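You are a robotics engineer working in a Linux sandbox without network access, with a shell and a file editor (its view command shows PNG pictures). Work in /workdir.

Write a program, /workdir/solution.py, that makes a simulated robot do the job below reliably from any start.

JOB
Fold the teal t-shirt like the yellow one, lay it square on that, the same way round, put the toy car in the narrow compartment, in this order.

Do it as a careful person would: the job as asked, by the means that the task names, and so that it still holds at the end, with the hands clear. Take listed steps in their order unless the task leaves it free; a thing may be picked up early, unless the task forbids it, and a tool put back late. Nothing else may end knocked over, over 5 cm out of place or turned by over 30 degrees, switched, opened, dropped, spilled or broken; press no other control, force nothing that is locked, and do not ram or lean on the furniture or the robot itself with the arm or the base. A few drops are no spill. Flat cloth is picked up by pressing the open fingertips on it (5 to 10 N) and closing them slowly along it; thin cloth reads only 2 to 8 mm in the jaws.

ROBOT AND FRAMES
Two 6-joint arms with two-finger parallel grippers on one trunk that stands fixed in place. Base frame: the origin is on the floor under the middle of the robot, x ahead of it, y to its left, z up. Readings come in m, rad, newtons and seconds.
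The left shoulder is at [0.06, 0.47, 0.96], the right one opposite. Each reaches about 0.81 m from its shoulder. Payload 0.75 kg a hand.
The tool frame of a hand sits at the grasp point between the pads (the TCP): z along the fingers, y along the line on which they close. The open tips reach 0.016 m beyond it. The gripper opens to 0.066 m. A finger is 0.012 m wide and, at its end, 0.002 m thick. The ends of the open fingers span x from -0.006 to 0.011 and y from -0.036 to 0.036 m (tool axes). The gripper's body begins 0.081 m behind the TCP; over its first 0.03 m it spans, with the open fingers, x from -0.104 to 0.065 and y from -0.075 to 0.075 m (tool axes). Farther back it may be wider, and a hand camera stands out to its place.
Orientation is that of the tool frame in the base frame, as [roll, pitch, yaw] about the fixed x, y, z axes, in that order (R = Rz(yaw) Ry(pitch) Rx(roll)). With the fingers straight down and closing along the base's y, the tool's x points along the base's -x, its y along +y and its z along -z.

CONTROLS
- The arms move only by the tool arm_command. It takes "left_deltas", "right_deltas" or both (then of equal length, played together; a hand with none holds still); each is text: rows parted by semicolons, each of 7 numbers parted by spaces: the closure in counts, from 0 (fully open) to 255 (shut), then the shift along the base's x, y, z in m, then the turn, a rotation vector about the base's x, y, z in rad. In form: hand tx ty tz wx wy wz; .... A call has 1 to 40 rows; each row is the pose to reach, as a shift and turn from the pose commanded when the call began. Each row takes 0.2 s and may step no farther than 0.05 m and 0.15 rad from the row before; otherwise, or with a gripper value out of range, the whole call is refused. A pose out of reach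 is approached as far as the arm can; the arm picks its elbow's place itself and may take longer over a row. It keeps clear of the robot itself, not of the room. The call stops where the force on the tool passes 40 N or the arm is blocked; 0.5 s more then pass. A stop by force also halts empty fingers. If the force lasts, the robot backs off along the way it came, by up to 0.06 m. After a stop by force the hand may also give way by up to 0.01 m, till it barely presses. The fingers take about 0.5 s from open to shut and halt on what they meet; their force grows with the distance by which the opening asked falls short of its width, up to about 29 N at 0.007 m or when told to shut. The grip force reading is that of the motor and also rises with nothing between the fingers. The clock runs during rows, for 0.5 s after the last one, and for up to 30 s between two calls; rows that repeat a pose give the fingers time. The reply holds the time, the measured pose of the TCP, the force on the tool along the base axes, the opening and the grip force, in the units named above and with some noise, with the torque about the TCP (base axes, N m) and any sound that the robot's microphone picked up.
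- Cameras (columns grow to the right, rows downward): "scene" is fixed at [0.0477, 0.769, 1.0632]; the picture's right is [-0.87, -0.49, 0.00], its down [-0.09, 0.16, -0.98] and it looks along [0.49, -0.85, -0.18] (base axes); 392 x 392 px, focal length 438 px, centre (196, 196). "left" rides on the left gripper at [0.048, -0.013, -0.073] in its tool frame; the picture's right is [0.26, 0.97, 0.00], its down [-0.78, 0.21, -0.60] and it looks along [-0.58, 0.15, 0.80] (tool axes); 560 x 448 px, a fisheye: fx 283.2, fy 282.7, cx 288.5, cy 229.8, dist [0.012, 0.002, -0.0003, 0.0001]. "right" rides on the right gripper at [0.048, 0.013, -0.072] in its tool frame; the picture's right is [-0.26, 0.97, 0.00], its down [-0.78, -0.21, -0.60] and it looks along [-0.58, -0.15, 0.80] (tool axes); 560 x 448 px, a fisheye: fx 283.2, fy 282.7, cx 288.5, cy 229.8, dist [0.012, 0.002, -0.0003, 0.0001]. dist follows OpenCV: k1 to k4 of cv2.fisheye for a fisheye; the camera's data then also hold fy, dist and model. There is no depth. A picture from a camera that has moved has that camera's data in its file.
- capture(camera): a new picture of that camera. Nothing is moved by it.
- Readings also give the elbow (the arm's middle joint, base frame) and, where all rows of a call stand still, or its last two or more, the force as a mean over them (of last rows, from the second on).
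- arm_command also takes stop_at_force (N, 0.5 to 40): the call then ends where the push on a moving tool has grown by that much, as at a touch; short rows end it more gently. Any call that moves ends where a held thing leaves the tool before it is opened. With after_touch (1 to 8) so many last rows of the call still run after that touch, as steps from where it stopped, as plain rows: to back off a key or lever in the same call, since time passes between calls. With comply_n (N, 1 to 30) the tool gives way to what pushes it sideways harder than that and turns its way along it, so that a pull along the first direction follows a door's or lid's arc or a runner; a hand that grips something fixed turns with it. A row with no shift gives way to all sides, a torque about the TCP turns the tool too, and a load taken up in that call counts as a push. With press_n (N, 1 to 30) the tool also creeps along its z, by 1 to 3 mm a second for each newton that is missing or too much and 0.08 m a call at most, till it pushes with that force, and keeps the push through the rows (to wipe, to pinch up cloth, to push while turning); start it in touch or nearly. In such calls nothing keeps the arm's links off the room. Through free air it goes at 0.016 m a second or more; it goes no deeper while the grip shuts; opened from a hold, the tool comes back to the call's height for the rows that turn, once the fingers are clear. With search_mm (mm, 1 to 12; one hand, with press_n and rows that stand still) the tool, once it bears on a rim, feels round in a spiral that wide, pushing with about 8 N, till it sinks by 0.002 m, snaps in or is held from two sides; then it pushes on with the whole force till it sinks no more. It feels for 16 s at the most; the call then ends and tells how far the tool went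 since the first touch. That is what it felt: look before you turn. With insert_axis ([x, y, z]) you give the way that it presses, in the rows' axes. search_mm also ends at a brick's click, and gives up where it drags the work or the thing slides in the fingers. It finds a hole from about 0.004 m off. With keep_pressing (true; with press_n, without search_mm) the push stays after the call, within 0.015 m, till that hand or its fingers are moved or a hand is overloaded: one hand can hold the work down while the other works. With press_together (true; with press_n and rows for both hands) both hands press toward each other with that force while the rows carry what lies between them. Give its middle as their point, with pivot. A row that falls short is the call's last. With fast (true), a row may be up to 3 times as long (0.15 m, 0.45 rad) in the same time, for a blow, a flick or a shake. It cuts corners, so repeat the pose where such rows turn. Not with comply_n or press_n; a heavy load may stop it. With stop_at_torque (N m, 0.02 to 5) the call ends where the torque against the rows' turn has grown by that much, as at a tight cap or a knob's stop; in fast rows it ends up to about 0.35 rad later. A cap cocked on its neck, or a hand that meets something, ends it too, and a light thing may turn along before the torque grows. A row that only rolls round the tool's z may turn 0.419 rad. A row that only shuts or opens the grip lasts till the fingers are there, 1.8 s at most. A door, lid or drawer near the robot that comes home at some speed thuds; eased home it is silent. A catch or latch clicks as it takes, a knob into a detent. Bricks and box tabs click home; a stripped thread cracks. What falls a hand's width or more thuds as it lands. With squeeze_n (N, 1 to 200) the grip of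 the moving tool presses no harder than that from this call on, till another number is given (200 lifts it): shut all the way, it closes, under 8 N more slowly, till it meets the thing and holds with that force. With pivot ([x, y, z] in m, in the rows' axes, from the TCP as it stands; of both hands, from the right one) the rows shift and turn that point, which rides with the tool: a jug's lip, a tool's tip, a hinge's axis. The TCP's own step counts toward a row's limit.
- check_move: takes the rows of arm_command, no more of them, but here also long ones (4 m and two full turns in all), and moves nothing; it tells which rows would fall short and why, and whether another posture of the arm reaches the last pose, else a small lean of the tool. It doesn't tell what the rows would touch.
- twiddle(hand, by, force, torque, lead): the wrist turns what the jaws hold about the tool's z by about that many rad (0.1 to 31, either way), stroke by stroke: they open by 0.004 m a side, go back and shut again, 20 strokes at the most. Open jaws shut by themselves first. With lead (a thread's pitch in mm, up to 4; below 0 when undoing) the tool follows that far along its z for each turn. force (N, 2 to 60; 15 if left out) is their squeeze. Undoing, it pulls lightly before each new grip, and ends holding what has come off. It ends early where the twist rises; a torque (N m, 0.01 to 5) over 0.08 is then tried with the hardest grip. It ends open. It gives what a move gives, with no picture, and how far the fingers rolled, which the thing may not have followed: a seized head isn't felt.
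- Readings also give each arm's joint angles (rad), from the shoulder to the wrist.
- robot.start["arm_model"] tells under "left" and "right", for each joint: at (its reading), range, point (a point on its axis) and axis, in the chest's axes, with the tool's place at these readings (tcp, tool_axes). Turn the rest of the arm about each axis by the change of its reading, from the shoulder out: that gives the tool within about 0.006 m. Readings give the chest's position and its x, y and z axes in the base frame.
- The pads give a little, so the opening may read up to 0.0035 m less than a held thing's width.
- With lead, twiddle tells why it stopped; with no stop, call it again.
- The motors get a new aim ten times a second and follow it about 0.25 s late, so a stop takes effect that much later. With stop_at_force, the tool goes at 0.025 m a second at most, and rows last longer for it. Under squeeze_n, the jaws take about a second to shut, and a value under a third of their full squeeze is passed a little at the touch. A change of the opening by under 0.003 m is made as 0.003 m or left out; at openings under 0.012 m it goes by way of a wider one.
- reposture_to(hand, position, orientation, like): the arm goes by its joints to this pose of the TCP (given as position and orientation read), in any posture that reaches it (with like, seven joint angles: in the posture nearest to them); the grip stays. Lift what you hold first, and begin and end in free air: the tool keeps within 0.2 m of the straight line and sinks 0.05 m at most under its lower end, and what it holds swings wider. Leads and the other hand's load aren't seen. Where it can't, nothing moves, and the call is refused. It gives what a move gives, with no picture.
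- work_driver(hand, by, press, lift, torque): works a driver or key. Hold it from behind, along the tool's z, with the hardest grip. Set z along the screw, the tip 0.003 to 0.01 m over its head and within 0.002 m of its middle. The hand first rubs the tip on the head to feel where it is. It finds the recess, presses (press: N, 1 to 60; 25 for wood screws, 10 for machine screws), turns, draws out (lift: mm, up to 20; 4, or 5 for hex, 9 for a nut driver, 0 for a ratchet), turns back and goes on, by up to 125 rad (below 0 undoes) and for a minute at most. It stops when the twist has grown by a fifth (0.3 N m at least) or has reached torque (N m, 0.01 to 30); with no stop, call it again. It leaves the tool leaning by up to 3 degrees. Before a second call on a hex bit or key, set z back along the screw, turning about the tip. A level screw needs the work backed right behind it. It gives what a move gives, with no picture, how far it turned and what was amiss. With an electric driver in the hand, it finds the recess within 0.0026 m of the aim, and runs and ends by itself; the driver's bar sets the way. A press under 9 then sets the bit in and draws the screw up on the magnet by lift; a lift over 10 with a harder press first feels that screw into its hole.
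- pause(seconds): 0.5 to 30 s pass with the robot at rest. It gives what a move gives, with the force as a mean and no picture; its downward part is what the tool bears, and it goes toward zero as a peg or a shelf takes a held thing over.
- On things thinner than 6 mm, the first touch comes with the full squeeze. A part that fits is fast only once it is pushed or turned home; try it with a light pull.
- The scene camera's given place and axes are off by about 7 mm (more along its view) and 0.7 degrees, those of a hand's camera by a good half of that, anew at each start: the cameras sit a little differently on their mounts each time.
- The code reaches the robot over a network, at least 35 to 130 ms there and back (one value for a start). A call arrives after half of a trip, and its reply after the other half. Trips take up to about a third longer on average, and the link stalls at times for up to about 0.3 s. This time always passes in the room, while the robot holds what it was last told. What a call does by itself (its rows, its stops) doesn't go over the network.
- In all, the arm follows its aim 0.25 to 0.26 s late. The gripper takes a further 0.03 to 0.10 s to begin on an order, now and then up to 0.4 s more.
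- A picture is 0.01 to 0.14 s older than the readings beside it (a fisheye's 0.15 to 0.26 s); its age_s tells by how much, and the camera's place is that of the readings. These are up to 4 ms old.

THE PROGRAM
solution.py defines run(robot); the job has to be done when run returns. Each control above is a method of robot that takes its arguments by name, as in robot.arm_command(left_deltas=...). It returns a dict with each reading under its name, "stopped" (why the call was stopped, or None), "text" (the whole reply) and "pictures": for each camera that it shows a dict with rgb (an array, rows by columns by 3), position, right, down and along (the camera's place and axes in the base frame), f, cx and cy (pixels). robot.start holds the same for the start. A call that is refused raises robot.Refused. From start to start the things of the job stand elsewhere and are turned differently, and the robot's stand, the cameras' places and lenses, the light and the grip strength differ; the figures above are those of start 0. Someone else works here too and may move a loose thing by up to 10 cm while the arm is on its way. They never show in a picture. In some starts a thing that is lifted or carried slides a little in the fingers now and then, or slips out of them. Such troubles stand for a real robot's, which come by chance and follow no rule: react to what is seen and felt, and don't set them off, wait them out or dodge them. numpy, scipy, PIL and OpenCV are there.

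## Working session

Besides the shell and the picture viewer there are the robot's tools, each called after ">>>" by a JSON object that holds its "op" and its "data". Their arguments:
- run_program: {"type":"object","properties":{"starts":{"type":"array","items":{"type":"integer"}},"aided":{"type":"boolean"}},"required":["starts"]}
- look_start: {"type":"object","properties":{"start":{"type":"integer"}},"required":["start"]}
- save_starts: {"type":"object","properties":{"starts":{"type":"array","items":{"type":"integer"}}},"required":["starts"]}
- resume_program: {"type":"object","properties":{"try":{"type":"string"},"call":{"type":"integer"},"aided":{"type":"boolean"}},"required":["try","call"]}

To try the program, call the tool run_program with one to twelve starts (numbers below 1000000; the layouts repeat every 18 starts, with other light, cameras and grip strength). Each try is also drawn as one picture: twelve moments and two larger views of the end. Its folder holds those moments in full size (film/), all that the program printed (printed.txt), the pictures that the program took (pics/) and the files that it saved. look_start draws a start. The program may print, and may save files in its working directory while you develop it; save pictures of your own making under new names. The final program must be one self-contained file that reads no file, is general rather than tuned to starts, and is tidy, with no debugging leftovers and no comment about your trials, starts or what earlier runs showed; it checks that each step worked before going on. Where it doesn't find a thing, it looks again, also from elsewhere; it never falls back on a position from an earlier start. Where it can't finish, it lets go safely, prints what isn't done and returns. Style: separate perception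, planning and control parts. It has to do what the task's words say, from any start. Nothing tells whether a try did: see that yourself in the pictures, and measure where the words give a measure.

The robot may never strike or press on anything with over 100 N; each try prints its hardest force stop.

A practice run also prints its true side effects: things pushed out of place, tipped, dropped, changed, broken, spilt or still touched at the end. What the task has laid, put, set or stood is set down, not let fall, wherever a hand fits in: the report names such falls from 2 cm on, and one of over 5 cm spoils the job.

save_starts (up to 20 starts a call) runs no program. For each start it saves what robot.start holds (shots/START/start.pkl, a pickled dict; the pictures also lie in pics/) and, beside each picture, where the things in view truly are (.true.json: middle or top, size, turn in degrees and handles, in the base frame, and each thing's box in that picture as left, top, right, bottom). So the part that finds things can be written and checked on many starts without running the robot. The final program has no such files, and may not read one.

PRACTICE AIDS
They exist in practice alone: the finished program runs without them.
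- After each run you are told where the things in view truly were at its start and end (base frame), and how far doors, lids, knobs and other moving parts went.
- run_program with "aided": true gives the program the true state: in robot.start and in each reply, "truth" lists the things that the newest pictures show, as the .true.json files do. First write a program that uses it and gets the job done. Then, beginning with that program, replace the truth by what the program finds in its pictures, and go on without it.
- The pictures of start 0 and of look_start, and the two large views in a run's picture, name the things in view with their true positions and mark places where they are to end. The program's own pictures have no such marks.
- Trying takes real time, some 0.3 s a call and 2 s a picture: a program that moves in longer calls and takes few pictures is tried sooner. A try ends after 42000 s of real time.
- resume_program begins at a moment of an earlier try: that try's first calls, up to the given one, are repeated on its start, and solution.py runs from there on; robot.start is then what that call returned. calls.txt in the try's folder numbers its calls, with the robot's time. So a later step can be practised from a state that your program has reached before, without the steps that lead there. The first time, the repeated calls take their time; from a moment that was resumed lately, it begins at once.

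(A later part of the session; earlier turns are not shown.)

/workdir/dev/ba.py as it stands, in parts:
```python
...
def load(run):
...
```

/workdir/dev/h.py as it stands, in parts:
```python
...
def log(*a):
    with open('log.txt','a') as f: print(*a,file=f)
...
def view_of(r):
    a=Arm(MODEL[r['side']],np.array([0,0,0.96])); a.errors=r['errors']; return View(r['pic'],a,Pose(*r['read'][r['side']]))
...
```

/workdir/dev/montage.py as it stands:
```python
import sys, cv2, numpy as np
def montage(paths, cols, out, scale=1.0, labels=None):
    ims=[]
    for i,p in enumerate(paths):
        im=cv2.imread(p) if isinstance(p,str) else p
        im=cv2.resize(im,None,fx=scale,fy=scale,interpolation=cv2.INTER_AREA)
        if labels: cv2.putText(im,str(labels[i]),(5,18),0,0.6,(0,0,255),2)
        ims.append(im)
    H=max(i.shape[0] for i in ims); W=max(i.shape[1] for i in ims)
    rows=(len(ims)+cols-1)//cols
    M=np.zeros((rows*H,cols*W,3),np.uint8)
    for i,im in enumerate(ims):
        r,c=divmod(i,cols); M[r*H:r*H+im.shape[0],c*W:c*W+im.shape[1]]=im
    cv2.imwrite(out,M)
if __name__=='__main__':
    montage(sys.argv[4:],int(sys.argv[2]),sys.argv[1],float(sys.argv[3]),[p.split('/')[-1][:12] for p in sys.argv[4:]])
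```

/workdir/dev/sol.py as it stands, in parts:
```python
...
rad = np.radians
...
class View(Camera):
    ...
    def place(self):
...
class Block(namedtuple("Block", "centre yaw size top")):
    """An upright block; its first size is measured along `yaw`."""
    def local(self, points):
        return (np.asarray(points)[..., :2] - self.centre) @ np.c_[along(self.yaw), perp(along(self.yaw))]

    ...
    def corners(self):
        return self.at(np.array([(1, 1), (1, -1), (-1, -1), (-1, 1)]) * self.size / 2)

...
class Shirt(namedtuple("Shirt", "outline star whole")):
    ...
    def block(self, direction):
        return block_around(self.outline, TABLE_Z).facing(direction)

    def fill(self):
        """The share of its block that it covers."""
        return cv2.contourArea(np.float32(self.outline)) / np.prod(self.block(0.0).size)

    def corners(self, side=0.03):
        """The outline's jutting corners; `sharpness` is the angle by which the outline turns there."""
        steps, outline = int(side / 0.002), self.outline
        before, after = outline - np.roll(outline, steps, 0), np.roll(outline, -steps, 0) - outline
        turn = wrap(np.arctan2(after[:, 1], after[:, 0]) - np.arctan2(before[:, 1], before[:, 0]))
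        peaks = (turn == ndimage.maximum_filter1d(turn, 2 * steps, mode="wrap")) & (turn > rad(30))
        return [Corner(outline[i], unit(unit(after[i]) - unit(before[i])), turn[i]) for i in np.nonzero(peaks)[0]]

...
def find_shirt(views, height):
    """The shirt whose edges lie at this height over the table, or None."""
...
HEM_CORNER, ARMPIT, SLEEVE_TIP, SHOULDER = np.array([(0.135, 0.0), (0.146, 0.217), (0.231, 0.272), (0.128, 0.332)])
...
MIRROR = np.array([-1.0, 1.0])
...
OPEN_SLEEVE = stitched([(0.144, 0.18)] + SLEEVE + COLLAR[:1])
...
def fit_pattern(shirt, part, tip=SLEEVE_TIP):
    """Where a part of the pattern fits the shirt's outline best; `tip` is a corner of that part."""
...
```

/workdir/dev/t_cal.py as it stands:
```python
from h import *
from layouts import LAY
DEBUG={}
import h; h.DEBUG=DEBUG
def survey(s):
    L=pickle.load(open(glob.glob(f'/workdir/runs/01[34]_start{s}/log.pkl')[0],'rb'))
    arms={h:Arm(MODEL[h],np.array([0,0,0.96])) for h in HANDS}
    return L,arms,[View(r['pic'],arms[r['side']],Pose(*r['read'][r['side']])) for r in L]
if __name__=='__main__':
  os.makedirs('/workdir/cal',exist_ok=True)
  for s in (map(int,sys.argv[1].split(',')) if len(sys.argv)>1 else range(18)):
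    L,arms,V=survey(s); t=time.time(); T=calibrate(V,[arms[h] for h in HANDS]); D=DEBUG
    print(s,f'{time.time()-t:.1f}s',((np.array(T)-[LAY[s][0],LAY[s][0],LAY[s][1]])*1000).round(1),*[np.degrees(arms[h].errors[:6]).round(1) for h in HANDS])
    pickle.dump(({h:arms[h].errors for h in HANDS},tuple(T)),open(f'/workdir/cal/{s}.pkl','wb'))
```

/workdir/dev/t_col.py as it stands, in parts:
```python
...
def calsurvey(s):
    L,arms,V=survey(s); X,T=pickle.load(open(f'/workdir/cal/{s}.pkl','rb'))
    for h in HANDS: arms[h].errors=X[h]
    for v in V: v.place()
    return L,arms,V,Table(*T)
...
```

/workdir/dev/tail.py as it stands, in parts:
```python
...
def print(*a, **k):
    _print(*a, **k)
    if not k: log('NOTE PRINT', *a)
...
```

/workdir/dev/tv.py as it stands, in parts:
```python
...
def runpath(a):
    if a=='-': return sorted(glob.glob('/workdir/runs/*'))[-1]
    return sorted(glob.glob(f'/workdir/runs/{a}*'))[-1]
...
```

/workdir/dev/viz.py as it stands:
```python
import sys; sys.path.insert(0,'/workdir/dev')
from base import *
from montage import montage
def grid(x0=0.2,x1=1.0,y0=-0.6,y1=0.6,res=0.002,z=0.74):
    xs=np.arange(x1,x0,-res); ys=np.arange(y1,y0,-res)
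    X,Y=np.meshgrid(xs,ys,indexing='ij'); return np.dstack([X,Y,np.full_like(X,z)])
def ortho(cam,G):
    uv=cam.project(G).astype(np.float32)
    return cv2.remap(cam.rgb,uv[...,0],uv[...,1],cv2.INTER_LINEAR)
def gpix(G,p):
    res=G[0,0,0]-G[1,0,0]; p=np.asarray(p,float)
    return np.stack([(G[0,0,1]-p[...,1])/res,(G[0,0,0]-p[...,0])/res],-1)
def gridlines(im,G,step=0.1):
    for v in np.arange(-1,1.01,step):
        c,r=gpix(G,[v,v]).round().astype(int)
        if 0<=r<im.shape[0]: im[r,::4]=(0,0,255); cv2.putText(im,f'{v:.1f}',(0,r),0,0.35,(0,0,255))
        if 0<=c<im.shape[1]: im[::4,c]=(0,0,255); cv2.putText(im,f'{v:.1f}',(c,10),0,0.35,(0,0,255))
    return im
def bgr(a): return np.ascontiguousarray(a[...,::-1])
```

View /workdir/dev/t.png

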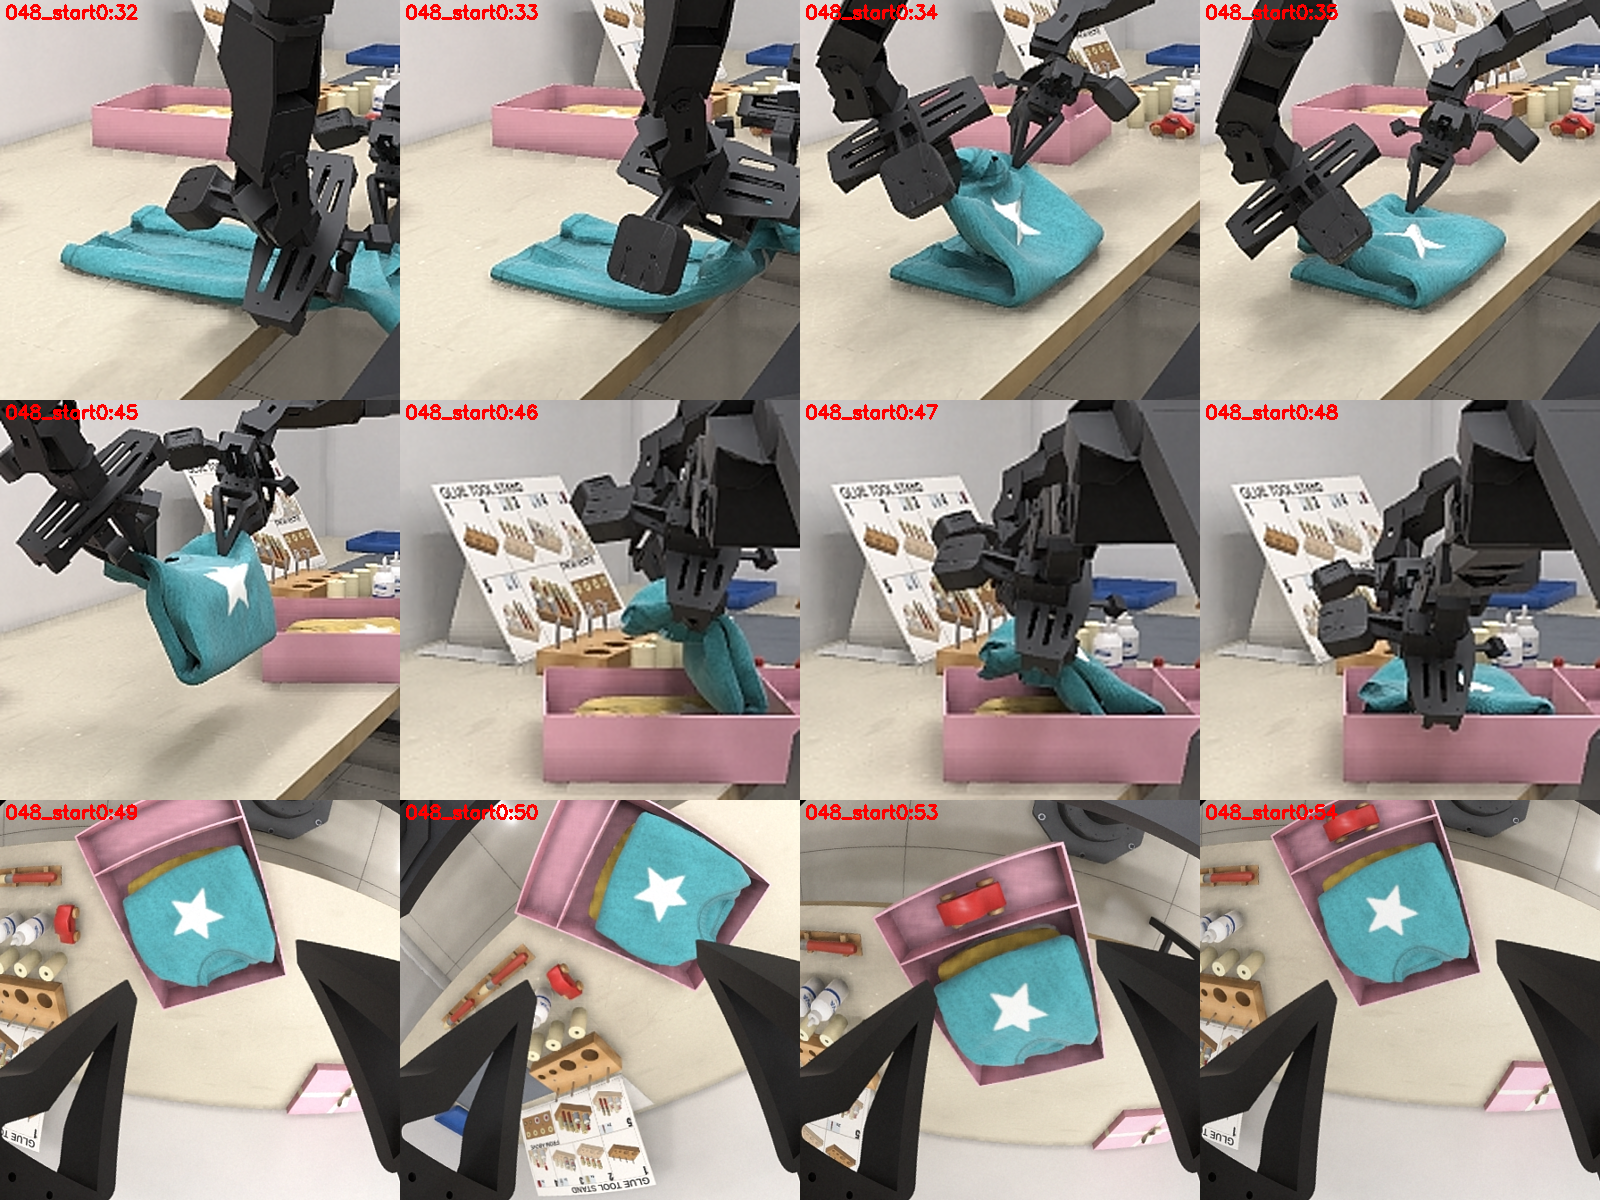

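```bash
cd /workdir; sed -n '/STEP fold_across after call 111/,$p' runs/048_start0/log.txt | grep -v "shot\|views_of" | cut -c1-200; python3 dev/layouts.py 2>/dev/null || (cd dev; python3 layouts.py)
```

```text
NOTE STEP fold_across after call 111 t=202.3 real=986
  #118 t=213.8 (1001s) scoop left tip=[0.4644 0.2292 0.7825] e=[-1.6 -0.2 -1.9] eR=[ 0.   0.1 -0.1] w=0.0454 m=0.34 F=[3.6, -0.2, 3.9]
  #118 t=213.8 (1001s) scoop right tip=[0.4376 0.0845 0.7806] e=[-1.8  0.1 -4.8] eR=[-0.3  0.3  0. ] w=0.045 m=0.28 F=[-7.5, -10.8, 6.1]
  #119 t=215.0 (1003s) move left tip=[0.4652 0.2261 0.7546] e=[-0.1  0.7  5.1] eR=[ 0.1  0.  -0. ] w=0.0446 m=0.48 F=[-21.2, 10.8, 20.7]
  #119 t=215.0 (1003s) move right tip=[0.4407 0.0905 0.7595] e=[0.7 2.2 9. ] eR=[ 0.7 -0.2  0. ] w=0.0448 m=0.22 F=[-12.9, -20.5, 19.3]
  #120 t=216.8 (1012s) move left tip=[0.4607 0.1895 0.7597] e=[ 1.7 -0.5  2.1] eR=[ 0.1 -0.3  0.1] w=0.0454 m=0.49 F=[-10.2, 4.4, 3.0]
  #120 t=216.8 (1012s) move right tip=[0.4467 0.1208 0.7599] e=[ 0.3 -2.9 -2.5] eR=[-0.1  0.3 -0.5] w=0.045 m=0.13 F=[-15.1, -21.2, 11.7]
  #121 t=218.8 (1040s) _logged_scoop left tip=[0.4595 0.2038 0.7454] e=[-2.5 -3.2 -2. ] eR=[-0.   0.8  0.2] w=0.0044 m=0.47 F=[11.2, -6.5, -3.2]
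  #121 t=218.8 (1040s) _logged_scoop right tip=[0.4417 0.1083 0.7499] e=[-2.7  0.8 -1.3] eR=[ 0.2  0.1 -0.2] w=0.0087 m=0.14 F=[13.6, 17.8, -6.8]
NOTE SCOOP {'left': (0.0044, [0.459, 0.204, 0.745]), 'right': (0.0087, [0.442, 0.108, 0.75])}
  #122 t=221.4 (1079s) move left tip=[0.278  0.1788 0.7623] e=[-2.  -0.6 -2.7] eR=[ 0.2 -0.1 -0.3] w=0.0042 m=0.47 F=[7.6, -6.0, -10.3]
  #122 t=221.4 (1079s) move right tip=[0.2781 0.0588 0.7598] e=[-1.9 -1.7 -5.2] eR=[-0.5  0.6 -0.1] w=0.003 m=0.16 F=[6.6, 12.7, -8.8]
  #124 t=224.6 (1125s) move left tip=[0.2744 0.1801 0.8115] e=[-0.6  0.6 -3.5] eR=[ 0.5  0.1 -0.2] w=0.004 m=0.44 F=[-2.0, -0.5, -7.7]
  #124 t=224.6 (1125s) move right tip=[0.2749 0.0602 0.809 ] e=[-0.1 -0.4 -6. ] eR=[-0.5  0.1 -0. ] w=0.003 m=0.25 F=[-2.0, 0.9, -7.3]
  #126 t=227.6 (1166s) move left tip=[0.4765 0.1802 0.8224] e=[-0.6  0.8 -2.6] eR=[0.3 0.2 0.1] w=0.004 m=0.47 F=[-13.5, 3.9, 2.5]
  #126 t=227.6 (1166s) move right tip=[0.4756 0.0584 0.8185] e=[-1.5 -2.1 -6.5] eR=[-0.7  0.3 -0. ] w=0.003 m=0.23 F=[-15.5, -14.8, 1.8]
  #128 t=229.1 (1193s) move left tip=[0.4841 0.179  0.768 ] e=[-0.  -0.5 -2. ] eR=[0.4 0.2 0. ] w=0.004 m=0.51 F=[3.4, -1.1, 3.7]
  #128 t=229.1 (1193s) move right tip=[0.4828 0.0591 0.7642] e=[-1.3 -1.5 -5.8] eR=[-0.5  0.5  0. ] w=0.003 m=0.11 F=[4.0, 2.6, 5.0]
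  #130 t=230.5 (1212s) _logged_set left tip=[0.4826 0.1792 0.7658] e=[-1.5 -0.2 -4.2] eR=[0.3 0.6 0.4] w=0.0405 m=0.51 F=[6.0, -1.1, 2.4]
  #130 t=230.5 (1212s) _logged_set right tip=[0.4809 0.0585 0.7599] e=[ -3.2  -2.  -10.1] eR=[-0.6  1.2 -0.3] w=0.0403 m=0.11 F=[4.5, 3.2, 1.8]
  #131 t=233.1 (1229s) move left tip=[0.484  0.2135 0.9029] e=[-0.2  1.9 -5.4] eR=[0.6 0.5 0.2] w=0.0405 m=0.54 F=[-3.0, -0.9, -7.5]
  #131 t=233.1 (1229s) move right tip=[0.4834 0.0262 0.8994] e=[ 0.4 -1.6 -8.4] eR=[-0.7  0.5 -0. ] w=0.0403 m=-0.00 F=[-0.6, 1.0, -8.2]
NOTE STEP lay_on_pile after call 131 t=233.1 real=1229
NOTE box_for_laying c=[ 0.41 -0.25] yaw=30 size=[0.311 0.213]
NOTE find_box c=[ 0.723 -0.302] yaw=8 size=[0.304 0.213]
  #153 t=265.0 (1272s) move_box right tip=[ 0.5678 -0.3224  0.9035] e=[-1.7  0.7 -6.5] eR=[0.1 0.6 0.1] w=0.0359 m=0.32 F=[-3.9, -1.4, 2.6]
  #154 t=266.9 (1275s) move right tip=[ 0.5666 -0.3218  0.7816] e=[-3.1  1.3 -3.4] eR=[0.2 0.5 0.3] w=0.0359 m=0.42 F=[3.6, 0.2, 4.9]
  #155 t=268.5 (1277s) _logged_set right tip=[ 0.5663 -0.3215  0.7796] e=[-3.4  1.7 -5.4] eR=[-0.1  0.5  0.3] w=0.0027 m=0.42 F=[-15.9, -4.8, 3.4]
NOTE SHUT {'right': (0.0027, [0.566, -0.321, 0.78])}
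  #156 t=272.0 (1288s) move right tip=[ 0.2748 -0.3285  0.781 ] e=[-0.7 -0.9 -4. ] eR=[-0.1  0.5 -0.9] w=0.0027 m=0.48 F=[9.3, 4.6, -7.5]
  #157 t=273.0 (1290s) _logged_set right tip=[ 0.2742 -0.328   0.7812] e=[-1.4 -0.4 -3.8] eR=[-0.1  0.3 -0.6] w=0.0296 m=0.48 F=[7.4, 3.0, -7.3]
  #158 t=274.3 (1291s) move right tip=[ 0.2754 -0.3265  0.8815] e=[-0.1  1.1 -3.5] eR=[-0.3  0.4 -0.3] w=0.0296 m=0.58 F=[0.9, 0.7, -8.2]
NOTE find_box c=[ 0.411 -0.257] yaw=28 size=[0.31  0.212]
NOTE find_pile c=[ 0.435 -0.242] yaw=28 size=[0.18  0.164]
NOTE find_compartment c=[ 0.304 -0.315] yaw=28 size=[0.06  0.207]
  #165 t=286.1 (1307s) scoop left tip=[0.5041 0.2158 0.7885] e=[-1.2  0.3 -2.1] eR=[0.3 0.1 0.1] w=0.0659 m=0.54 F=[4.0, -0.1, 4.5]
  #165 t=286.1 (1307s) scoop right tip=[0.4998 0.0414 0.7891] e=[-2.6  0.6 -3.8] eR=[-0.2  0.2  0.2] w=0.0657 m=0.29 F=[-11.4, -9.9, 6.8]
  #166 t=287.3 (1312s) move left tip=[0.505  0.2128 0.7612] e=[-0.3  1.3  5.7] eR=[-0.1  0.4  0.3] w=0.0654 m=0.46 F=[-24.0, 11.9, 20.1]
  #166 t=287.3 (1312s) move right tip=[0.5019 0.0484 0.7679] e=[-0.6  3.6 10. ] eR=[ 0.9  0.  -0.1] w=0.0652 m=0.20 F=[-14.6, -17.1, 17.4]
  #167 t=289.1 (1325s) move left tip=[0.5062 0.1793 0.762 ] e=[ 0.9  3.8 -2.2] eR=[0.3 0.1 0.5] w=0.0659 m=0.45 F=[-11.7, 7.2, 4.6]
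  #167 t=289.1 (1325s) move right tip=[0.504  0.077  0.7681] e=[ 1.5 -3.8 -2.8] eR=[-0.3  0.  -0.3] w=0.0657 m=0.14 F=[-14.8, -16.4, 9.2]
  #168 t=291.1 (1355s) _logged_scoop left tip=[0.5022 0.1941 0.7474] e=[-3.  -6.  -0.4] eR=[-0.4  0.9  0.2] w=0.0084 m=0.42 F=[1.9, -6.4, 0.1]
  #168 t=291.1 (1355s) _logged_scoop right tip=[0.4996 0.0639 0.7536] e=[-5.6  5.3  1.3] eR=[0.2 0.2 0.2] w=0.0063 m=0.14 F=[13.0, 16.2, -3.7]
NOTE SCOOP {'left': (0.0084, [0.502, 0.194, 0.747]), 'right': (0.0063, [0.5, 0.064, 0.754])}
  #169 t=294.3 (1419s) move left tip=[0.4711 0.1935 0.9356] e=[-4.2 -8.1 -4.4] eR=[-0.1  1.1  0.1] w=0.0078 m=0.46 F=[-1.6, -5.9, -8.4]
  #169 t=294.3 (1419s) move right tip=[0.4676 0.064  0.9345] e=[-7.6  7.8 -5.5] eR=[-0.   0.8 -0.1] w=0.0061 m=0.11 F=[0.6, 7.3, -7.5]
  #171 t=299.7 (1517s) move left tip=[ 0.3842 -0.1895  0.891 ] e=[ 1.3 -1.9 -1. ] eR=[-0.6 -0.2  0.2] w=0.0078 m=0.12 F=[-4.2, 10.2, 0.3]
  #171 t=299.7 (1517s) move right tip=[ 0.4459 -0.3056  0.8904] e=[-5.6 10.2 -1.5] eR=[0.6 1.  0.6] w=0.0061 m=0.41 F=[-4.0, 6.2, 3.7]
  #173 t=301.1 (1547s) move left tip=[ 0.4222 -0.1667  0.8462] e=[-0.3 -0.3 -5.8] eR=[-0.1  0.2  0.4] w=0.0078 m=0.12 F=[8.4, -15.1, 3.1]
  #173 t=301.1 (1547s) move right tip=[ 0.485  -0.2823  0.8505] e=[-6.2 12.3 -1.4] eR=[0.5 1.  0.3] w=0.0061 m=0.55 F=[-17.4, 4.2, 2.6]
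  #175 t=302.7 (1579s) move left tip=[ 0.4406 -0.1568  0.8034] e=[-2.2 -1.3 -4.6] eR=[-0.  -0.1 -0.1] w=0.0078 m=0.10 F=[11.7, -18.6, -0.1]
  #175 t=302.7 (1579s) move right tip=[ 0.5042 -0.2723  0.8047] e=[-7.2 11.4 -3.3] eR=[0.4 1.  0.6] w=0.0061 m=0.40 F=[-7.4, 5.3, 4.6]
  #177 t=304.1 (1599s) _logged_set left tip=[ 0.4415 -0.159   0.8128] e=[-1.2 -3.5  4.8] eR=[-1.  -0.2  0.4] w=0.0329 m=0.11 F=[-0.9, 1.2, 5.1]
  #177 t=304.1 (1599s) _logged_set right tip=[ 0.5052 -0.2762  0.8062] e=[-6.3  7.5 -1.8] eR=[0.4 1.2 0. ] w=0.0329 m=0.40 F=[4.2, 1.5, 10.2]
  #178 t=306.7 (1615s) move left tip=[ 0.4208 -0.1286  0.9384] e=[-2.8 -1.3 -6.1] eR=[ 0.5  0.6 -0.1] w=0.0346 m=0.18 F=[-3.2, 3.3, -6.8]
  #178 t=306.7 (1615s) move right tip=[ 0.5266 -0.3126  0.94  ] e=[-0.1 -0.6 -6.2] eR=[-0.4  0.7 -0.3] w=0.035 m=0.41 F=[0.2, 1.1, -7.7]
NOTE STEP stow_car after call 178 t=306.7 real=1615
NOTE find_box c=[ 0.41  -0.251] yaw=29 size=[0.309 0.212]
NOTE find_car c=[ 0.48  -0.466] yaw=179 size=[0.074 0.041]
  #188 t=319.8 (1635s) take_car right tip=[ 0.4782 -0.4668  0.8635] e=[-1.6 -0.5 -1.5] eR=[ 0.   0.4 -0.1] w=0.0659 m=0.88 F=[1.0, 0.6, 4.1]
NOTE find_car c=[ 0.479 -0.466] yaw=179 size=[0.074 0.041]
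  #191 t=322.3 (1638s) move right tip=[ 0.4782 -0.466   0.7988] e=[-0.4 -0.3 -1.2] eR=[ 0.1 -0.1 -0.4] w=0.0659 m=0.77 F=[2.2, -0.7, 4.3]
  #192 t=323.4 (1640s) move right tip=[ 0.4782 -0.4646  0.7541] e=[-0.8  0.8 -2.1] eR=[ 0.2 -0.  -0.3] w=0.0659 m=0.67 F=[2.2, 0.4, 4.6]
  #193 t=325.0 (1642s) _logged_set right tip=[ 0.4775 -0.4641  0.7527] e=[-1.4  1.3 -3.5] eR=[ 0.1  0.1 -0.3] w=0.027 m=0.67 F=[4.7, 0.4, 3.7]
NOTE SHUT {'right': (0.027, [0.478, -0.464, 0.753])}
  #194 t=326.6 (1645s) move right tip=[ 0.4789 -0.4649  0.8793] e=[ 0.3  0.8 -5.7] eR=[ 0.   0.6 -0.3] w=0.027 m=0.73 F=[0.3, 1.4, -7.4]
  #195 t=331.1 (1653s) set_car_down right tip=[ 0.3021 -0.3105  0.835 ] e=[-1.5  0.5  0. ] eR=[ 0.4  0.2 -0. ] w=0.027 m=0.71 F=[3.0, 0.2, 5.8]
  #196 t=332.9 (1659s) move right tip=[ 0.3077 -0.31    0.7792] e=[ 2.6  1.5 10.2] eR=[ 0.5 -0.9  0. ] w=0.0272 m=0.47 F=[-8.4, -4.0, 37.9]
  #197 t=334.0 (1672s) _logged_set right tip=[ 0.3084 -0.3097  0.777 ] e=[3.3 1.8 8. ] eR=[ 0.6 -1.   0.3] w=0.0315 m=0.47 F=[-5.4, -1.5, 28.9]
  #198 t=335.4 (1678s) move right tip=[ 0.3059 -0.3119  0.8655] e=[ 0.8 -0.4 -3.5] eR=[-0.1  0.4 -0. ] w=0.035 m=0.56 F=[0.5, 1.3, -7.7]
NOTE find_car c=[ 0.314 -0.312] yaw=119 size=[0.074 0.041]
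NOTE STEP return_box after call 201 t=339.8 real=1683
NOTE find_box c=[ 0.41  -0.252] yaw=29 size=[0.309 0.211]
  #208 t=350.2 (1696s) move_box right tip=[ 0.2721 -0.327   0.9073] e=[-1.8  0.7 -2.7] eR=[-0.2  0.6 -0.1] w=0.0359 m=0.57 F=[9.9, 5.4, 0.0]
  #209 t=352.1 (1701s) move right tip=[ 0.2732 -0.3263  0.7875] e=[-0.9  1.4  2.5] eR=[ 0.5 -0.1  0.2] w=0.0352 m=0.48 F=[-1.6, -0.4, 15.6]
  #210 t=353.7 (1715s) _logged_set right tip=[ 0.2725 -0.327   0.7839] e=[-1.5  0.8 -1.1] eR=[0.3 0.1 0.3] w=0.0027 m=0.48 F=[-1.1, -0.3, 5.1]
NOTE SHUT {'right': (0.0027, [0.273, -0.327, 0.784])}
  #211 t=357.2 (1731s) move right tip=[ 0.5668 -0.3223  0.7824] e=[-2.4  0.8 -2.6] eR=[0.  0.2 0.3] w=0.0027 m=0.42 F=[-18.0, -3.5, 5.1]
  #212 t=358.2 (1735s) _logged_set right tip=[ 0.5677 -0.325   0.7814] e=[-1.5 -1.9 -3.6] eR=[-0.1  0.4 -0.5] w=0.0296 m=0.42 F=[-16.0, -4.0, 3.0]
  #213 t=359.5 (1737s) move right tip=[ 0.5686 -0.3251  0.8782] e=[-0.6 -1.9 -6.8] eR=[-0.1  0.5 -0.5] w=0.0296 m=0.46 F=[0.5, 0.3, -6.8]
NOTE PRINT undone []
```

View /workdir/dev/t.png

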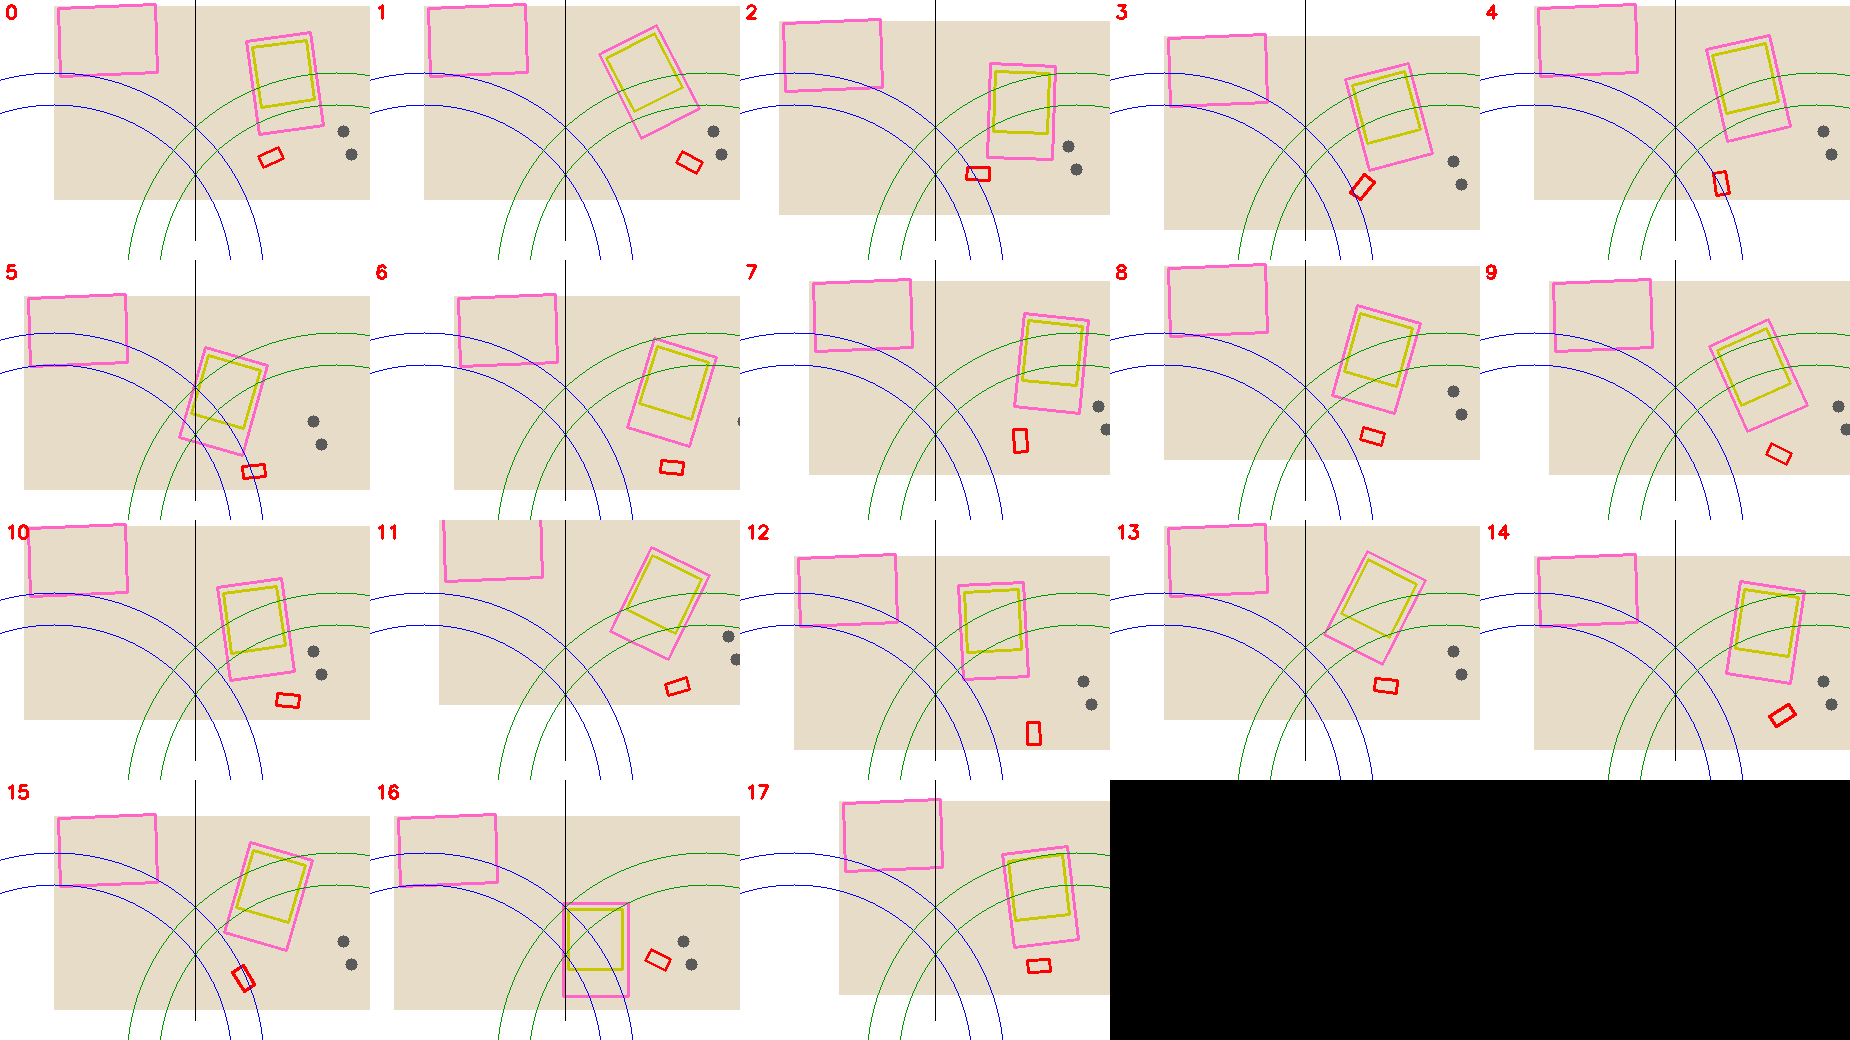

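```bash
cd /workdir; cat dev/t_plan.py dev/t_col.py dev/ov.py; cat dev/tv.py | head -50; ls cal | head -30; ls runs | tail -5
```

```text
from t_col import *
from viz import bgr
ims=[]
for s in (map(int,sys.argv[1].split(',')) if len(sys.argv)>1 else range(18)):
    L,arms,V,T=calsurvey(s); t0=time.time()
    bench=bench_on(T); pile=find_pile(V); car=find_car(V); box=find_box(V,pile); comp=find_compartment(V,box,pile); shirt=find_shirt(V,0.004)
    places,room=free_room(V,car); park=parking_place(arms['right'],bench,box,places,room)
    i=np.argmin(np.linalg.norm(places-park,axis=1)); off=box_off_the_bench(bench,box)
    packet=Block(np.array([bench.near+0.11,0.13]),0.0,PACKET_SIZE,0.77); lay=box_for_laying(arms,bench,box,pile,packet)
    c=corner_to_lift(arms['left'],shirt,bench,0)
    print(s,f'{time.time()-t0:.1f}s bench',np.round(bench,3),'car room',room_from_box(car.centre[None],bench,box).round(3),'park',park.round(3),room[i].round(3),room_from_box(park[None],bench,box).round(3),'off',off is not box,'lay',lay.centre.round(2),np.degrees(lay.yaw).round(),'comp',comp.size.round(3),'shirt',shirt.block(0).centre.round(2),shirt.whole,c.place.round(3))
    plan=Plan(0.75,cell=0.004); im=np.dstack([plan.blend(V,lambda v:v.colour[...,k])[0] for k in (2,1,0)]); im=np.clip(im*170,0,255).astype(np.uint8).copy()
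    px=lambda p:np.int32(np.round(plan.pixels(p)))
    for b,col in ((box,(255,0,0)),(comp,(0,255,0)),(off,(255,255,0)),(lay,(0,0,255)),(packet,(0,0,0)),(car._replace(centre=park),(0,0,255))): cv2.polylines(im,[px(b.corners())],True,col,1)
    ims.append(np.rot90(im[::-1][:, :],1).copy()[::1, ::1])
montage(ims,5 if len(ims)>6 else 3,'/workdir/dev/t.png',1,list(range(len(ims))))
from t_cal import *
def calsurvey(s):
    L,arms,V=survey(s); X,T=pickle.load(open(f'/workdir/cal/{s}.pkl','rb'))
    for h in HANDS: arms[h].errors=X[h]
    for v in V: v.place()
    return L,arms,V,Table(*T)
def truths(L):
    return {t['name']:t for r in L for t in r['truth']}
if __name__=='__main__':
    im=np.full((800,800,3),255,np.uint8); H=np.zeros((800,800)); C=np.zeros((800,800,3))
    for s in range(18):
        L,arms,V,T=calsurvey(s)
        for v in V[::1]:
            c=v.colour[~v.hidden][::7]; a=np.log(c[:,0]/c[:,1]); b=np.log(c[:,2]/c[:,1])
            u=np.clip((400+a*200).astype(int),0,799); w=np.clip((400-b*200).astype(int),0,799)
            np.add.at(H,(w,u),1); np.add.at(C,(w,u),c/c.max(1,keepdims=True))
        if s<3: print({k:(t.get('centre') or t.get('top'),t.get('size'),t.get('yaw')) for k,t in truths(L).items()})
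        a=arms
        print(s,*[((a[h].true_pose(P).tip-P.tip)*1000).round(0) for h,sg in zip(HANDS,(1,-1)) for P in (Pose(np.array([0.45,0.25*sg,0.75]),tool_axes(0)),Pose(np.array([0.45,0.05*sg,0.75]),tool_axes(-1.5*sg)),Pose(np.array([0.7,0.25*sg,0.8]),tool_axes(0,0.7)))])
    k=np.clip(np.log1p(H)/5,0,1)[...,None]; im=(k*C/np.maximum(H,1)[...,None]*255)[...,::-1].astype(np.uint8).copy()
    for g in np.arange(-2,2,0.5):
        im[int(400-g*200)%800,::5]=128; im[::5,int(400+g*200)]=128; cv2.putText(im,str(g),(int(400+g*200),790),0,0.4,(255,255,255)); cv2.putText(im,str(g),(0,int(400-g*200)),0,0.4,(255,255,255))
    cv2.imwrite('t.png',im)
"""ov.py RUN ids level : raw views with masks, and the outline found"""
from tv import *
L=pickle.load(open(runpath(sys.argv[1])+'/log.pkl','rb')); V=[view_of(L[int(i)]) for i in sys.argv[2].split(',')]; lev=float(sys.argv[3])
sh=find_shirt(V,lev); ims=[]
for v in V:
    im=bgr(v.rgb).copy(); 
    for m,col in ((v.hidden,(0,0,255)),(coloured(v,'teal'),(0,255,255))):
        cv2.drawContours(im,cv2.findContours(m.astype(np.uint8),cv2.RETR_LIST,cv2.CHAIN_APPROX_NONE)[0],-1,col,1)
    cv2.polylines(im,[np.int32(v.project(np.c_[sh.outline,np.full(len(sh.outline),TABLE_Z+lev)]))],True,(255,0,255),1); ims.append(im)
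montage(ims,min(len(ims),3),'/workdir/dev/t.png',1,sys.argv[2].split(','))
"""top views: python3 dev/tv.py RUN ids [x0,x1,y0,y1,res,z] [cols]"""
from h import *
from viz import grid,gpix,gridlines,bgr
def runpath(a):
    if a=='-': return sorted(glob.glob('/workdir/runs/*'))[-1]
    return sorted(glob.glob(f'/workdir/runs/{a}*'))[-1]
def topview(r,G):
    c=cam_of(r); uv=c.project(G).astype(np.float32); im=gridlines(bgr(cv2.remap(c.rgb,uv[...,0]-0.5,uv[...,1]-0.5,cv2.INTER_LINEAR)),G)
    t=teal(r)
    if t and 'own_corners' in t:
        for k,p in enumerate(t['own_corners']+[t['neck']]):
            u=gpix(G,p).astype(int); cv2.circle(im,tuple(u),2,(0,0,255),-1); cv2.putText(im,str(k),tuple(u+5),0,0.4,(0,0,255),1)
    return im
if __name__=='__main__':
    G=grid(*(eval(sys.argv[3]) if len(sys.argv)>3 and sys.argv[3]!='-' else (0.26,0.78,-0.15,0.5,0.0012,0.748))); ims=[]; lab=[]
    for run in sys.argv[1].split(','):
        L=pickle.load(open(runpath(run)+'/log.pkl','rb'))
        for i in (range(len(L)) if sys.argv[2]=='all' else sys.argv[2].split(',')):
            raw=str(i).startswith('r'); i=int(str(i).lstrip('r')); r=L[i]
            im=bgr(r['pic']['rgb']) if raw or r['side']=='scene' else topview(r,G)
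            if im.shape[0]>G.shape[0]: k=G.shape[0]/im.shape[0]; im=cv2.resize(im,None,fx=k,fy=k,interpolation=cv2.INTER_AREA)
            ims.append(im); lab.append(f'{run}:{i}')
    montage(ims,min(len(ims),int(sys.argv[4]) if len(sys.argv)>4 else 3),'/workdir/dev/t.png',1,lab)
0.pkl
1.pkl
10.pkl
11.pkl
12.pkl
13.pkl
14.pkl
15.pkl
16.pkl
17.pkl
2.pkl
3.pkl
4.pkl
5.pkl
6.pkl
7.pkl
8.pkl
9.pkl
w0.pkl
w11.pkl
w17.pkl
w2.pkl
w3.pkl
w5.pkl
046_start0
047_start0
047_start3
048_start0
048_start3
```

```bash
cd /workdir/dev; cat h.py | head -40; cat > t_z.py <<'E'
from tv import *
from t_col import calsurvey
L=pickle.load(open(runpath('048_start0')+'/log.pkl','rb'))
pile=Block(np.array([0.439,-0.234]),rad(29),np.array([0.199,0.18]),0.785)
for ids in ([49,50],[49],[50],[53],[54,55]):
  V=[view_of(L[i]) for i in ids]
  for lev in (0.055,0.062,0.07):
    sh=find_shirt(V,lev); loc=pile.local(sh.outline); b=sh.block(pile.yaw)
    print(ids,lev,loc.min(0).round(3),loc.max(0).round(3),b.size.round(3),np.degrees(b.yaw).round(),round(sh.fill(),2),pile.local(sh.star).round(3),sh.whole)
print(pile.local(np.array([[0.322, -0.196], [0.421, -0.345], [0.547, -0.245], [0.484, -0.109]])))
for s in range(18):
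    L,arms,V,T=calsurvey(s); sh=find_shirt(V,0.004); b=sh.block(0.0)
    print(s,b.centre.round(3),b.size.round(3),np.degrees(b.yaw).round(),[round(fit_pattern(sh,OPEN_SLEEVE*k,SLEEVE_TIP*k).fit,2) for k in (np.ones(2),MIRROR)],[ (c.place.round(3).tolist(),round(np.degrees(c.sharpness))) for c in sh.corners()], [t['own_corners'][3] for r in L[:1] for t in r['truth'] if 'teal' in t['name']])
E
python3 t_z.py
```

```text
import sys,os,glob,pickle,time
sys.path.insert(0,'/workdir/dev')
for _f in sorted(glob.glob(os.environ.get('SRC','/workdir/src')+'/*.py')): exec(compile(open(_f).read(),_f,'exec'),globals())
np.set_printoptions(suppress=True,linewidth=200,precision=4)
from montage import montage
d=np.radians
MODEL=pickle.load(open('/workdir/shots/0/start.pkl','rb'))['arm_model']
T0=time.time(); STATES={}; SHOTS=[]
def log(*a):
    with open('log.txt','a') as f: print(*a,file=f)
def key(reply): return (round(reply['time_s'],1),)+tuple(np.round(reply['left_position'],2))+tuple(np.round(reply['right_position'],2))
def trace(b,paths):
    o=b.reply
    for h in paths:
        P=b.pose(h)
        log(f"  t={o['time_s']:.1f} ({time.time()-T0:.0f}s) {h} tip={P.tip.round(4)} e={((P.tip-b.aim[h].tip)*1000).round(1)} eR={np.degrees(rotvec(P.R@b.aim[h].R.T)).round(1)} w={b.width[h]} gf={b.grip_force[h]} F={o[h+'_wrist_force']}",(o['stopped'] or '')[:90], 'SHORT '+o['text'][o['text'].find('short')-60:][:200] if 'short' in o['text'] else '')
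    STATES[o['time_s']]=dict(sent=dict(b.sent),aim=dict(b.aim),lag=dict(b.lag),opening=dict(b.opening),read=dict(b.read))
    pickle.dump({t:{k:{h:tuple(v) if isinstance(v,tuple) else v for h,v in x.items()} for k,x in s.items()} for t,s in STATES.items()},open('states.pkl','wb'))
def startno(): return int(os.getcwd().split('start')[-1])
def body(robot,cal=True):
    b=Body(robot,robot.start.get('arm_model') or MODEL); s=startno()
    if cal:
        f=f'/workdir/cal/{s}.pkl'
        X=pickle.load(open(f if os.path.exists(f) else f'/workdir/runs/004_start{s}/cal.pkl','rb'))[0]
        for h in HANDS: b.arms[h].errors=X[h]; b.restart(h)
    t=robot.start['time_s']
    if t>0:
        for f in sorted(glob.glob(f'/workdir/runs/*_start{s}/states.pkl'))[::-1]:
            S=pickle.load(open(f,'rb')); ts=[x for x in S if x<=t+0.15]
            if ts and t-max(ts)<4 and all(dist(S[max(ts)]['read'][h][0],b.read[h].tip)<0.003 for h in HANDS):
                x=S[max(ts)]; b.lag=x['lag']; b.opening=x['opening']; b.sent={h:Pose(*x['sent'][h]) for h in HANDS}; b.aim={h:Pose(*x['aim'][h]) for h in HANDS}; log('state from',f,max(ts)); break
        for h in HANDS: b.holding[h]=b.opening[h]==SHUT and b.width[h]>0.001
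    return b
def shot(b,h,settle=True):
    if settle and h!='scene': b.take(b.robot.pause(seconds=0.5))
    o=b.robot.capture(camera=h); pic=o['pictures'][h]
    rec=dict(side=h,pic=pic,truth=o.get('truth'),read={k:tuple(v) for k,v in b.read.items()},w=dict(b.width),errors=b.arms[h].errors.copy() if h in HANDS else None)
    SHOTS.append(rec); pickle.dump(SHOTS,open('log.pkl','wb'))
    for t in o.get('truth') or []:
        if t['name'].startswith('teal'): log('  shot',len(SHOTS)-1,h,'truth',t.get('own_corners'),t.get('neck'),t.get('lies_open'),t.get('top_z'))
[49, 50] 0.055 [-0.086 -0.101] [0.106 0.104] [0.186 0.206] 34.0 0.88 [-0.008  0.002] True
[49, 50] 0.062 [-0.087 -0.098] [0.101 0.103] [0.183 0.201] 34.0 0.88 [-0.011  0.004] True
[49, 50] 0.07 [-0.087 -0.095] [0.096 0.102] [0.178 0.197] 34.0 0.88 [-0.013  0.004] True
[49] 0.055 [-0.086 -0.102] [0.105 0.104] [0.187 0.207] 34.0 0.88 [-0.009  0.002] True
[49] 0.062 [-0.087 -0.099] [0.101 0.103] [0.183 0.202] 34.0 0.88 [-0.01   0.003] True
[49] 0.07 [-0.087 -0.095] [0.096 0.102] [0.178 0.198] 34.0 0.88 [-0.013  0.004] True
[50] 0.055 [-0.086 -0.101] [0.099 0.104] [0.183 0.204] 30.0 0.88 [-0.009  0.003] False
[50] 0.062 [-0.086 -0.098] [0.096 0.103] [0.18 0.2 ] 31.0 0.88 [-0.011  0.003] False
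[50] 0.07 [-0.087 -0.095] [0.091 0.102] [0.176 0.196] 31.0 0.87 [-0.013  0.004] False
[53] 0.055 [-0.086 -0.104] [0.1   0.105] [0.183 0.211] 33.0 0.88 [-0.002  0.001] False
[53] 0.062 [-0.089 -0.099] [0.092 0.104] [0.18  0.203] 31.0 0.88 [-0.007  0.002] False
[53] 0.07 [-0.093 -0.094] [0.083 0.102] [0.175 0.197] 30.0 0.88 [-0.013  0.004] False
[54, 55] 0.055 [-0.089 -0.101] [0.102 0.103] [0.186 0.205] 34.0 0.89 [-0.011  0.002] False
[54, 55] 0.062 [-0.089 -0.098] [0.098 0.102] [0.182 0.202] 34.0 0.89 [-0.013  0.003] False
[54, 55] 0.07 [-0.09  -0.095] [0.093 0.102] [0.178 0.197] 33.0 0.89 [-0.016  0.004] False
[[-0.0839  0.09  ]
 [-0.0696 -0.0884]
 [ 0.0891 -0.062 ]
 [ 0.1     0.0875]]
0 [0.577 0.337] [0.198 0.206] 29.0 [0.73, 0.79] [([0.582, 0.252], 35), ([0.654, 0.262], 71), ([0.693, 0.331], 93), ([0.652, 0.396], 81), ([0.567, 0.443], 46), ([0.457, 0.388], 78), ([0.511, 0.267], 53)] [[0.464, 0.392, 0.741]]
1 [0.521 0.263] [0.194 0.206] 22.0 [0.79, 0.79] [([0.524, 0.178], 34), ([0.589, 0.178], 77), ([0.634, 0.242], 92), ([0.604, 0.316], 91), ([0.513, 0.369], 54), ([0.407, 0.326], 79), ([0.452, 0.2], 48)] [[0.415, 0.337, 0.741]]
2 [0.472 0.382] [0.194 0.213] 18.0 [0.65, 0.73] [([0.528, 0.289], 62), ([0.579, 0.352], 80), ([0.563, 0.416], 88), ([0.489, 0.49], 48), ([0.369, 0.458], 80), ([0.392, 0.328], 54), ([0.456, 0.296], 35)] [[0.381, 0.463, 0.741]]
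3 [0.518 0.335] [0.193 0.207] 24.0 [0.75, 0.83] [([0.587, 0.252], 67), ([0.63, 0.321], 86), ([0.601, 0.385], 84), ([0.528, 0.439], 49), ([0.405, 0.396], 83), ([0.447, 0.272], 54), ([0.519, 0.248], 38)] [[0.414, 0.402, 0.741]]
4 [0.494 0.335] [0.192 0.209] -0.0 [0.76, 0.84] [([0.518, 0.23], 62), ([0.587, 0.273], 83), ([0.59, 0.341], 87), ([0.543, 0.431], 50), ([0.421, 0.44], 79), ([0.401, 0.311], 54), ([0.457, 0.256], 33)] [[0.431, 0.441, 0.741]]
5 [0.473 0.405] [0.191 0.208] 39.0 [0.78, 0.75] [([0.494, 0.322], 35), ([0.559, 0.341], 65), ([0.584, 0.418], 84), ([0.542, 0.471], 88), ([0.443, 0.512], 62), ([0.351, 0.439], 78), ([0.421, 0.327], 49)] [[0.358, 0.444, 0.741]]
6 [0.419 0.161] [0.192 0.191] 13.0 [0.81, 0.81] [([0.422, 0.072], 33), ([0.485, 0.079], 38), ([0.523, 0.135], 68), ([0.507, 0.204], 93), ([0.423, 0.257], 50), ([0.315, 0.223], 80), ([0.357, 0.091], 51)] [[0.327, 0.23, 0.741]]
7 [0.466 0.227] [0.194 0.202] -5.0 [0.78, 0.83] [([0.5, 0.122], 72), ([0.558, 0.162], 70), ([0.565, 0.239], 91), ([0.487, 0.327], 46), ([0.386, 0.325], 80), ([0.38, 0.193], 53), ([0.435, 0.147], 37)] [[0.403, 0.331, 0.741]]
8 [0.582 0.315] [0.196 0.204] 20.0 [0.75, 0.75] [([0.644, 0.229], 72), ([0.695, 0.293], 94), ([0.663, 0.362], 76), ([0.582, 0.422], 45), ([0.471, 0.382], 80), ([0.506, 0.258], 52), ([0.576, 0.231], 37)] [[0.48, 0.388, 0.741]]
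9 [0.553 0.25 ] [0.195 0.205] 15.0 [0.78, 0.79] [([0.664, 0.218], 96), ([0.639, 0.292], 87), ([0.55, 0.356], 54), ([0.445, 0.325], 78), ([0.476, 0.196], 50), ([0.543, 0.166], 36), ([0.608, 0.159], 76)] [[0.456, 0.332, 0.741]]
10 [0.593 0.444] [0.197 0.213] 9.0 [0.71, 0.81] [([0.628, 0.342], 53), ([0.701, 0.396], 87), ([0.685, 0.458], 57), ([0.646, 0.55], 56), ([0.505, 0.538], 80), ([0.5, 0.407], 56), ([0.557, 0.362], 36)] [[0.517, 0.539, 0.741]]
11 [0.567 0.296] [0.191 0.208] 12.0 [0.71, 0.73] [([0.618, 0.2], 67), ([0.672, 0.256], 79), ([0.657, 0.329], 75), ([0.58, 0.404], 51), ([0.472, 0.381], 81), ([0.485, 0.25], 50), ([0.548, 0.211], 38)] [[0.482, 0.381, 0.741]]
12 [0.441 0.273] [0.195 0.201] -19.0 [0.76, 0.83] [([0.515, 0.19], 62), ([0.54, 0.262], 93), ([0.501, 0.353], 52), ([0.381, 0.381], 79), ([0.349, 0.253], 52), ([0.396, 0.194], 36), ([0.455, 0.161], 63)] [[0.397, 0.382, 0.741]]
13 [0.522 0.36 ] [0.193 0.211] 13.0 [0.78, 0.71] [([0.629, 0.323], 83), ([0.614, 0.388], 82), ([0.563, 0.459], 48), ([0.425, 0.446], 80), ([0.438, 0.314], 51), ([0.501, 0.275], 35), ([0.569, 0.263], 63)] [[0.437, 0.448, 0.741]]
14 [0.457 0.262] [0.196 0.207] -4.0 [0.68, 0.83] [([0.492, 0.156], 74), ([0.552, 0.207], 65), ([0.556, 0.277], 91), ([0.495, 0.36], 49), ([0.377, 0.361], 80), ([0.369, 0.228], 55), ([0.429, 0.179], 37)] [[0.391, 0.365, 0.741]]
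15 [0.41  0.289] [0.194 0.205] 25.0 [0.76, 0.83] [([0.49, 0.213], 71), ([0.52, 0.282], 79), ([0.489, 0.348], 93), ([0.382, 0.388], 53), ([0.291, 0.331], 80), ([0.352, 0.215], 51), ([0.426, 0.202], 39)] [[0.299, 0.34, 0.741]]
16 [0.461 0.351] [0.194 0.211] 5.0 [0.76, 0.83] [([0.555, 0.298], 76), ([0.557, 0.364], 93), ([0.498, 0.451], 49), ([0.376, 0.447], 79), ([0.372, 0.316], 53), ([0.428, 0.271], 36), ([0.494, 0.248], 64)] [[0.391, 0.453, 0.741]]
17 [0.483 0.157] [0.192 0.195] 11.0 [0.78, 0.83] [([0.546, 0.07], 58), ([0.587, 0.124], 71), ([0.571, 0.203], 91), ([0.481, 0.256], 58), ([0.379, 0.225], 78), ([0.412, 0.096], 56), ([0.485, 0.069], 31)] [[0.387, 0.228, 0.741]]
```

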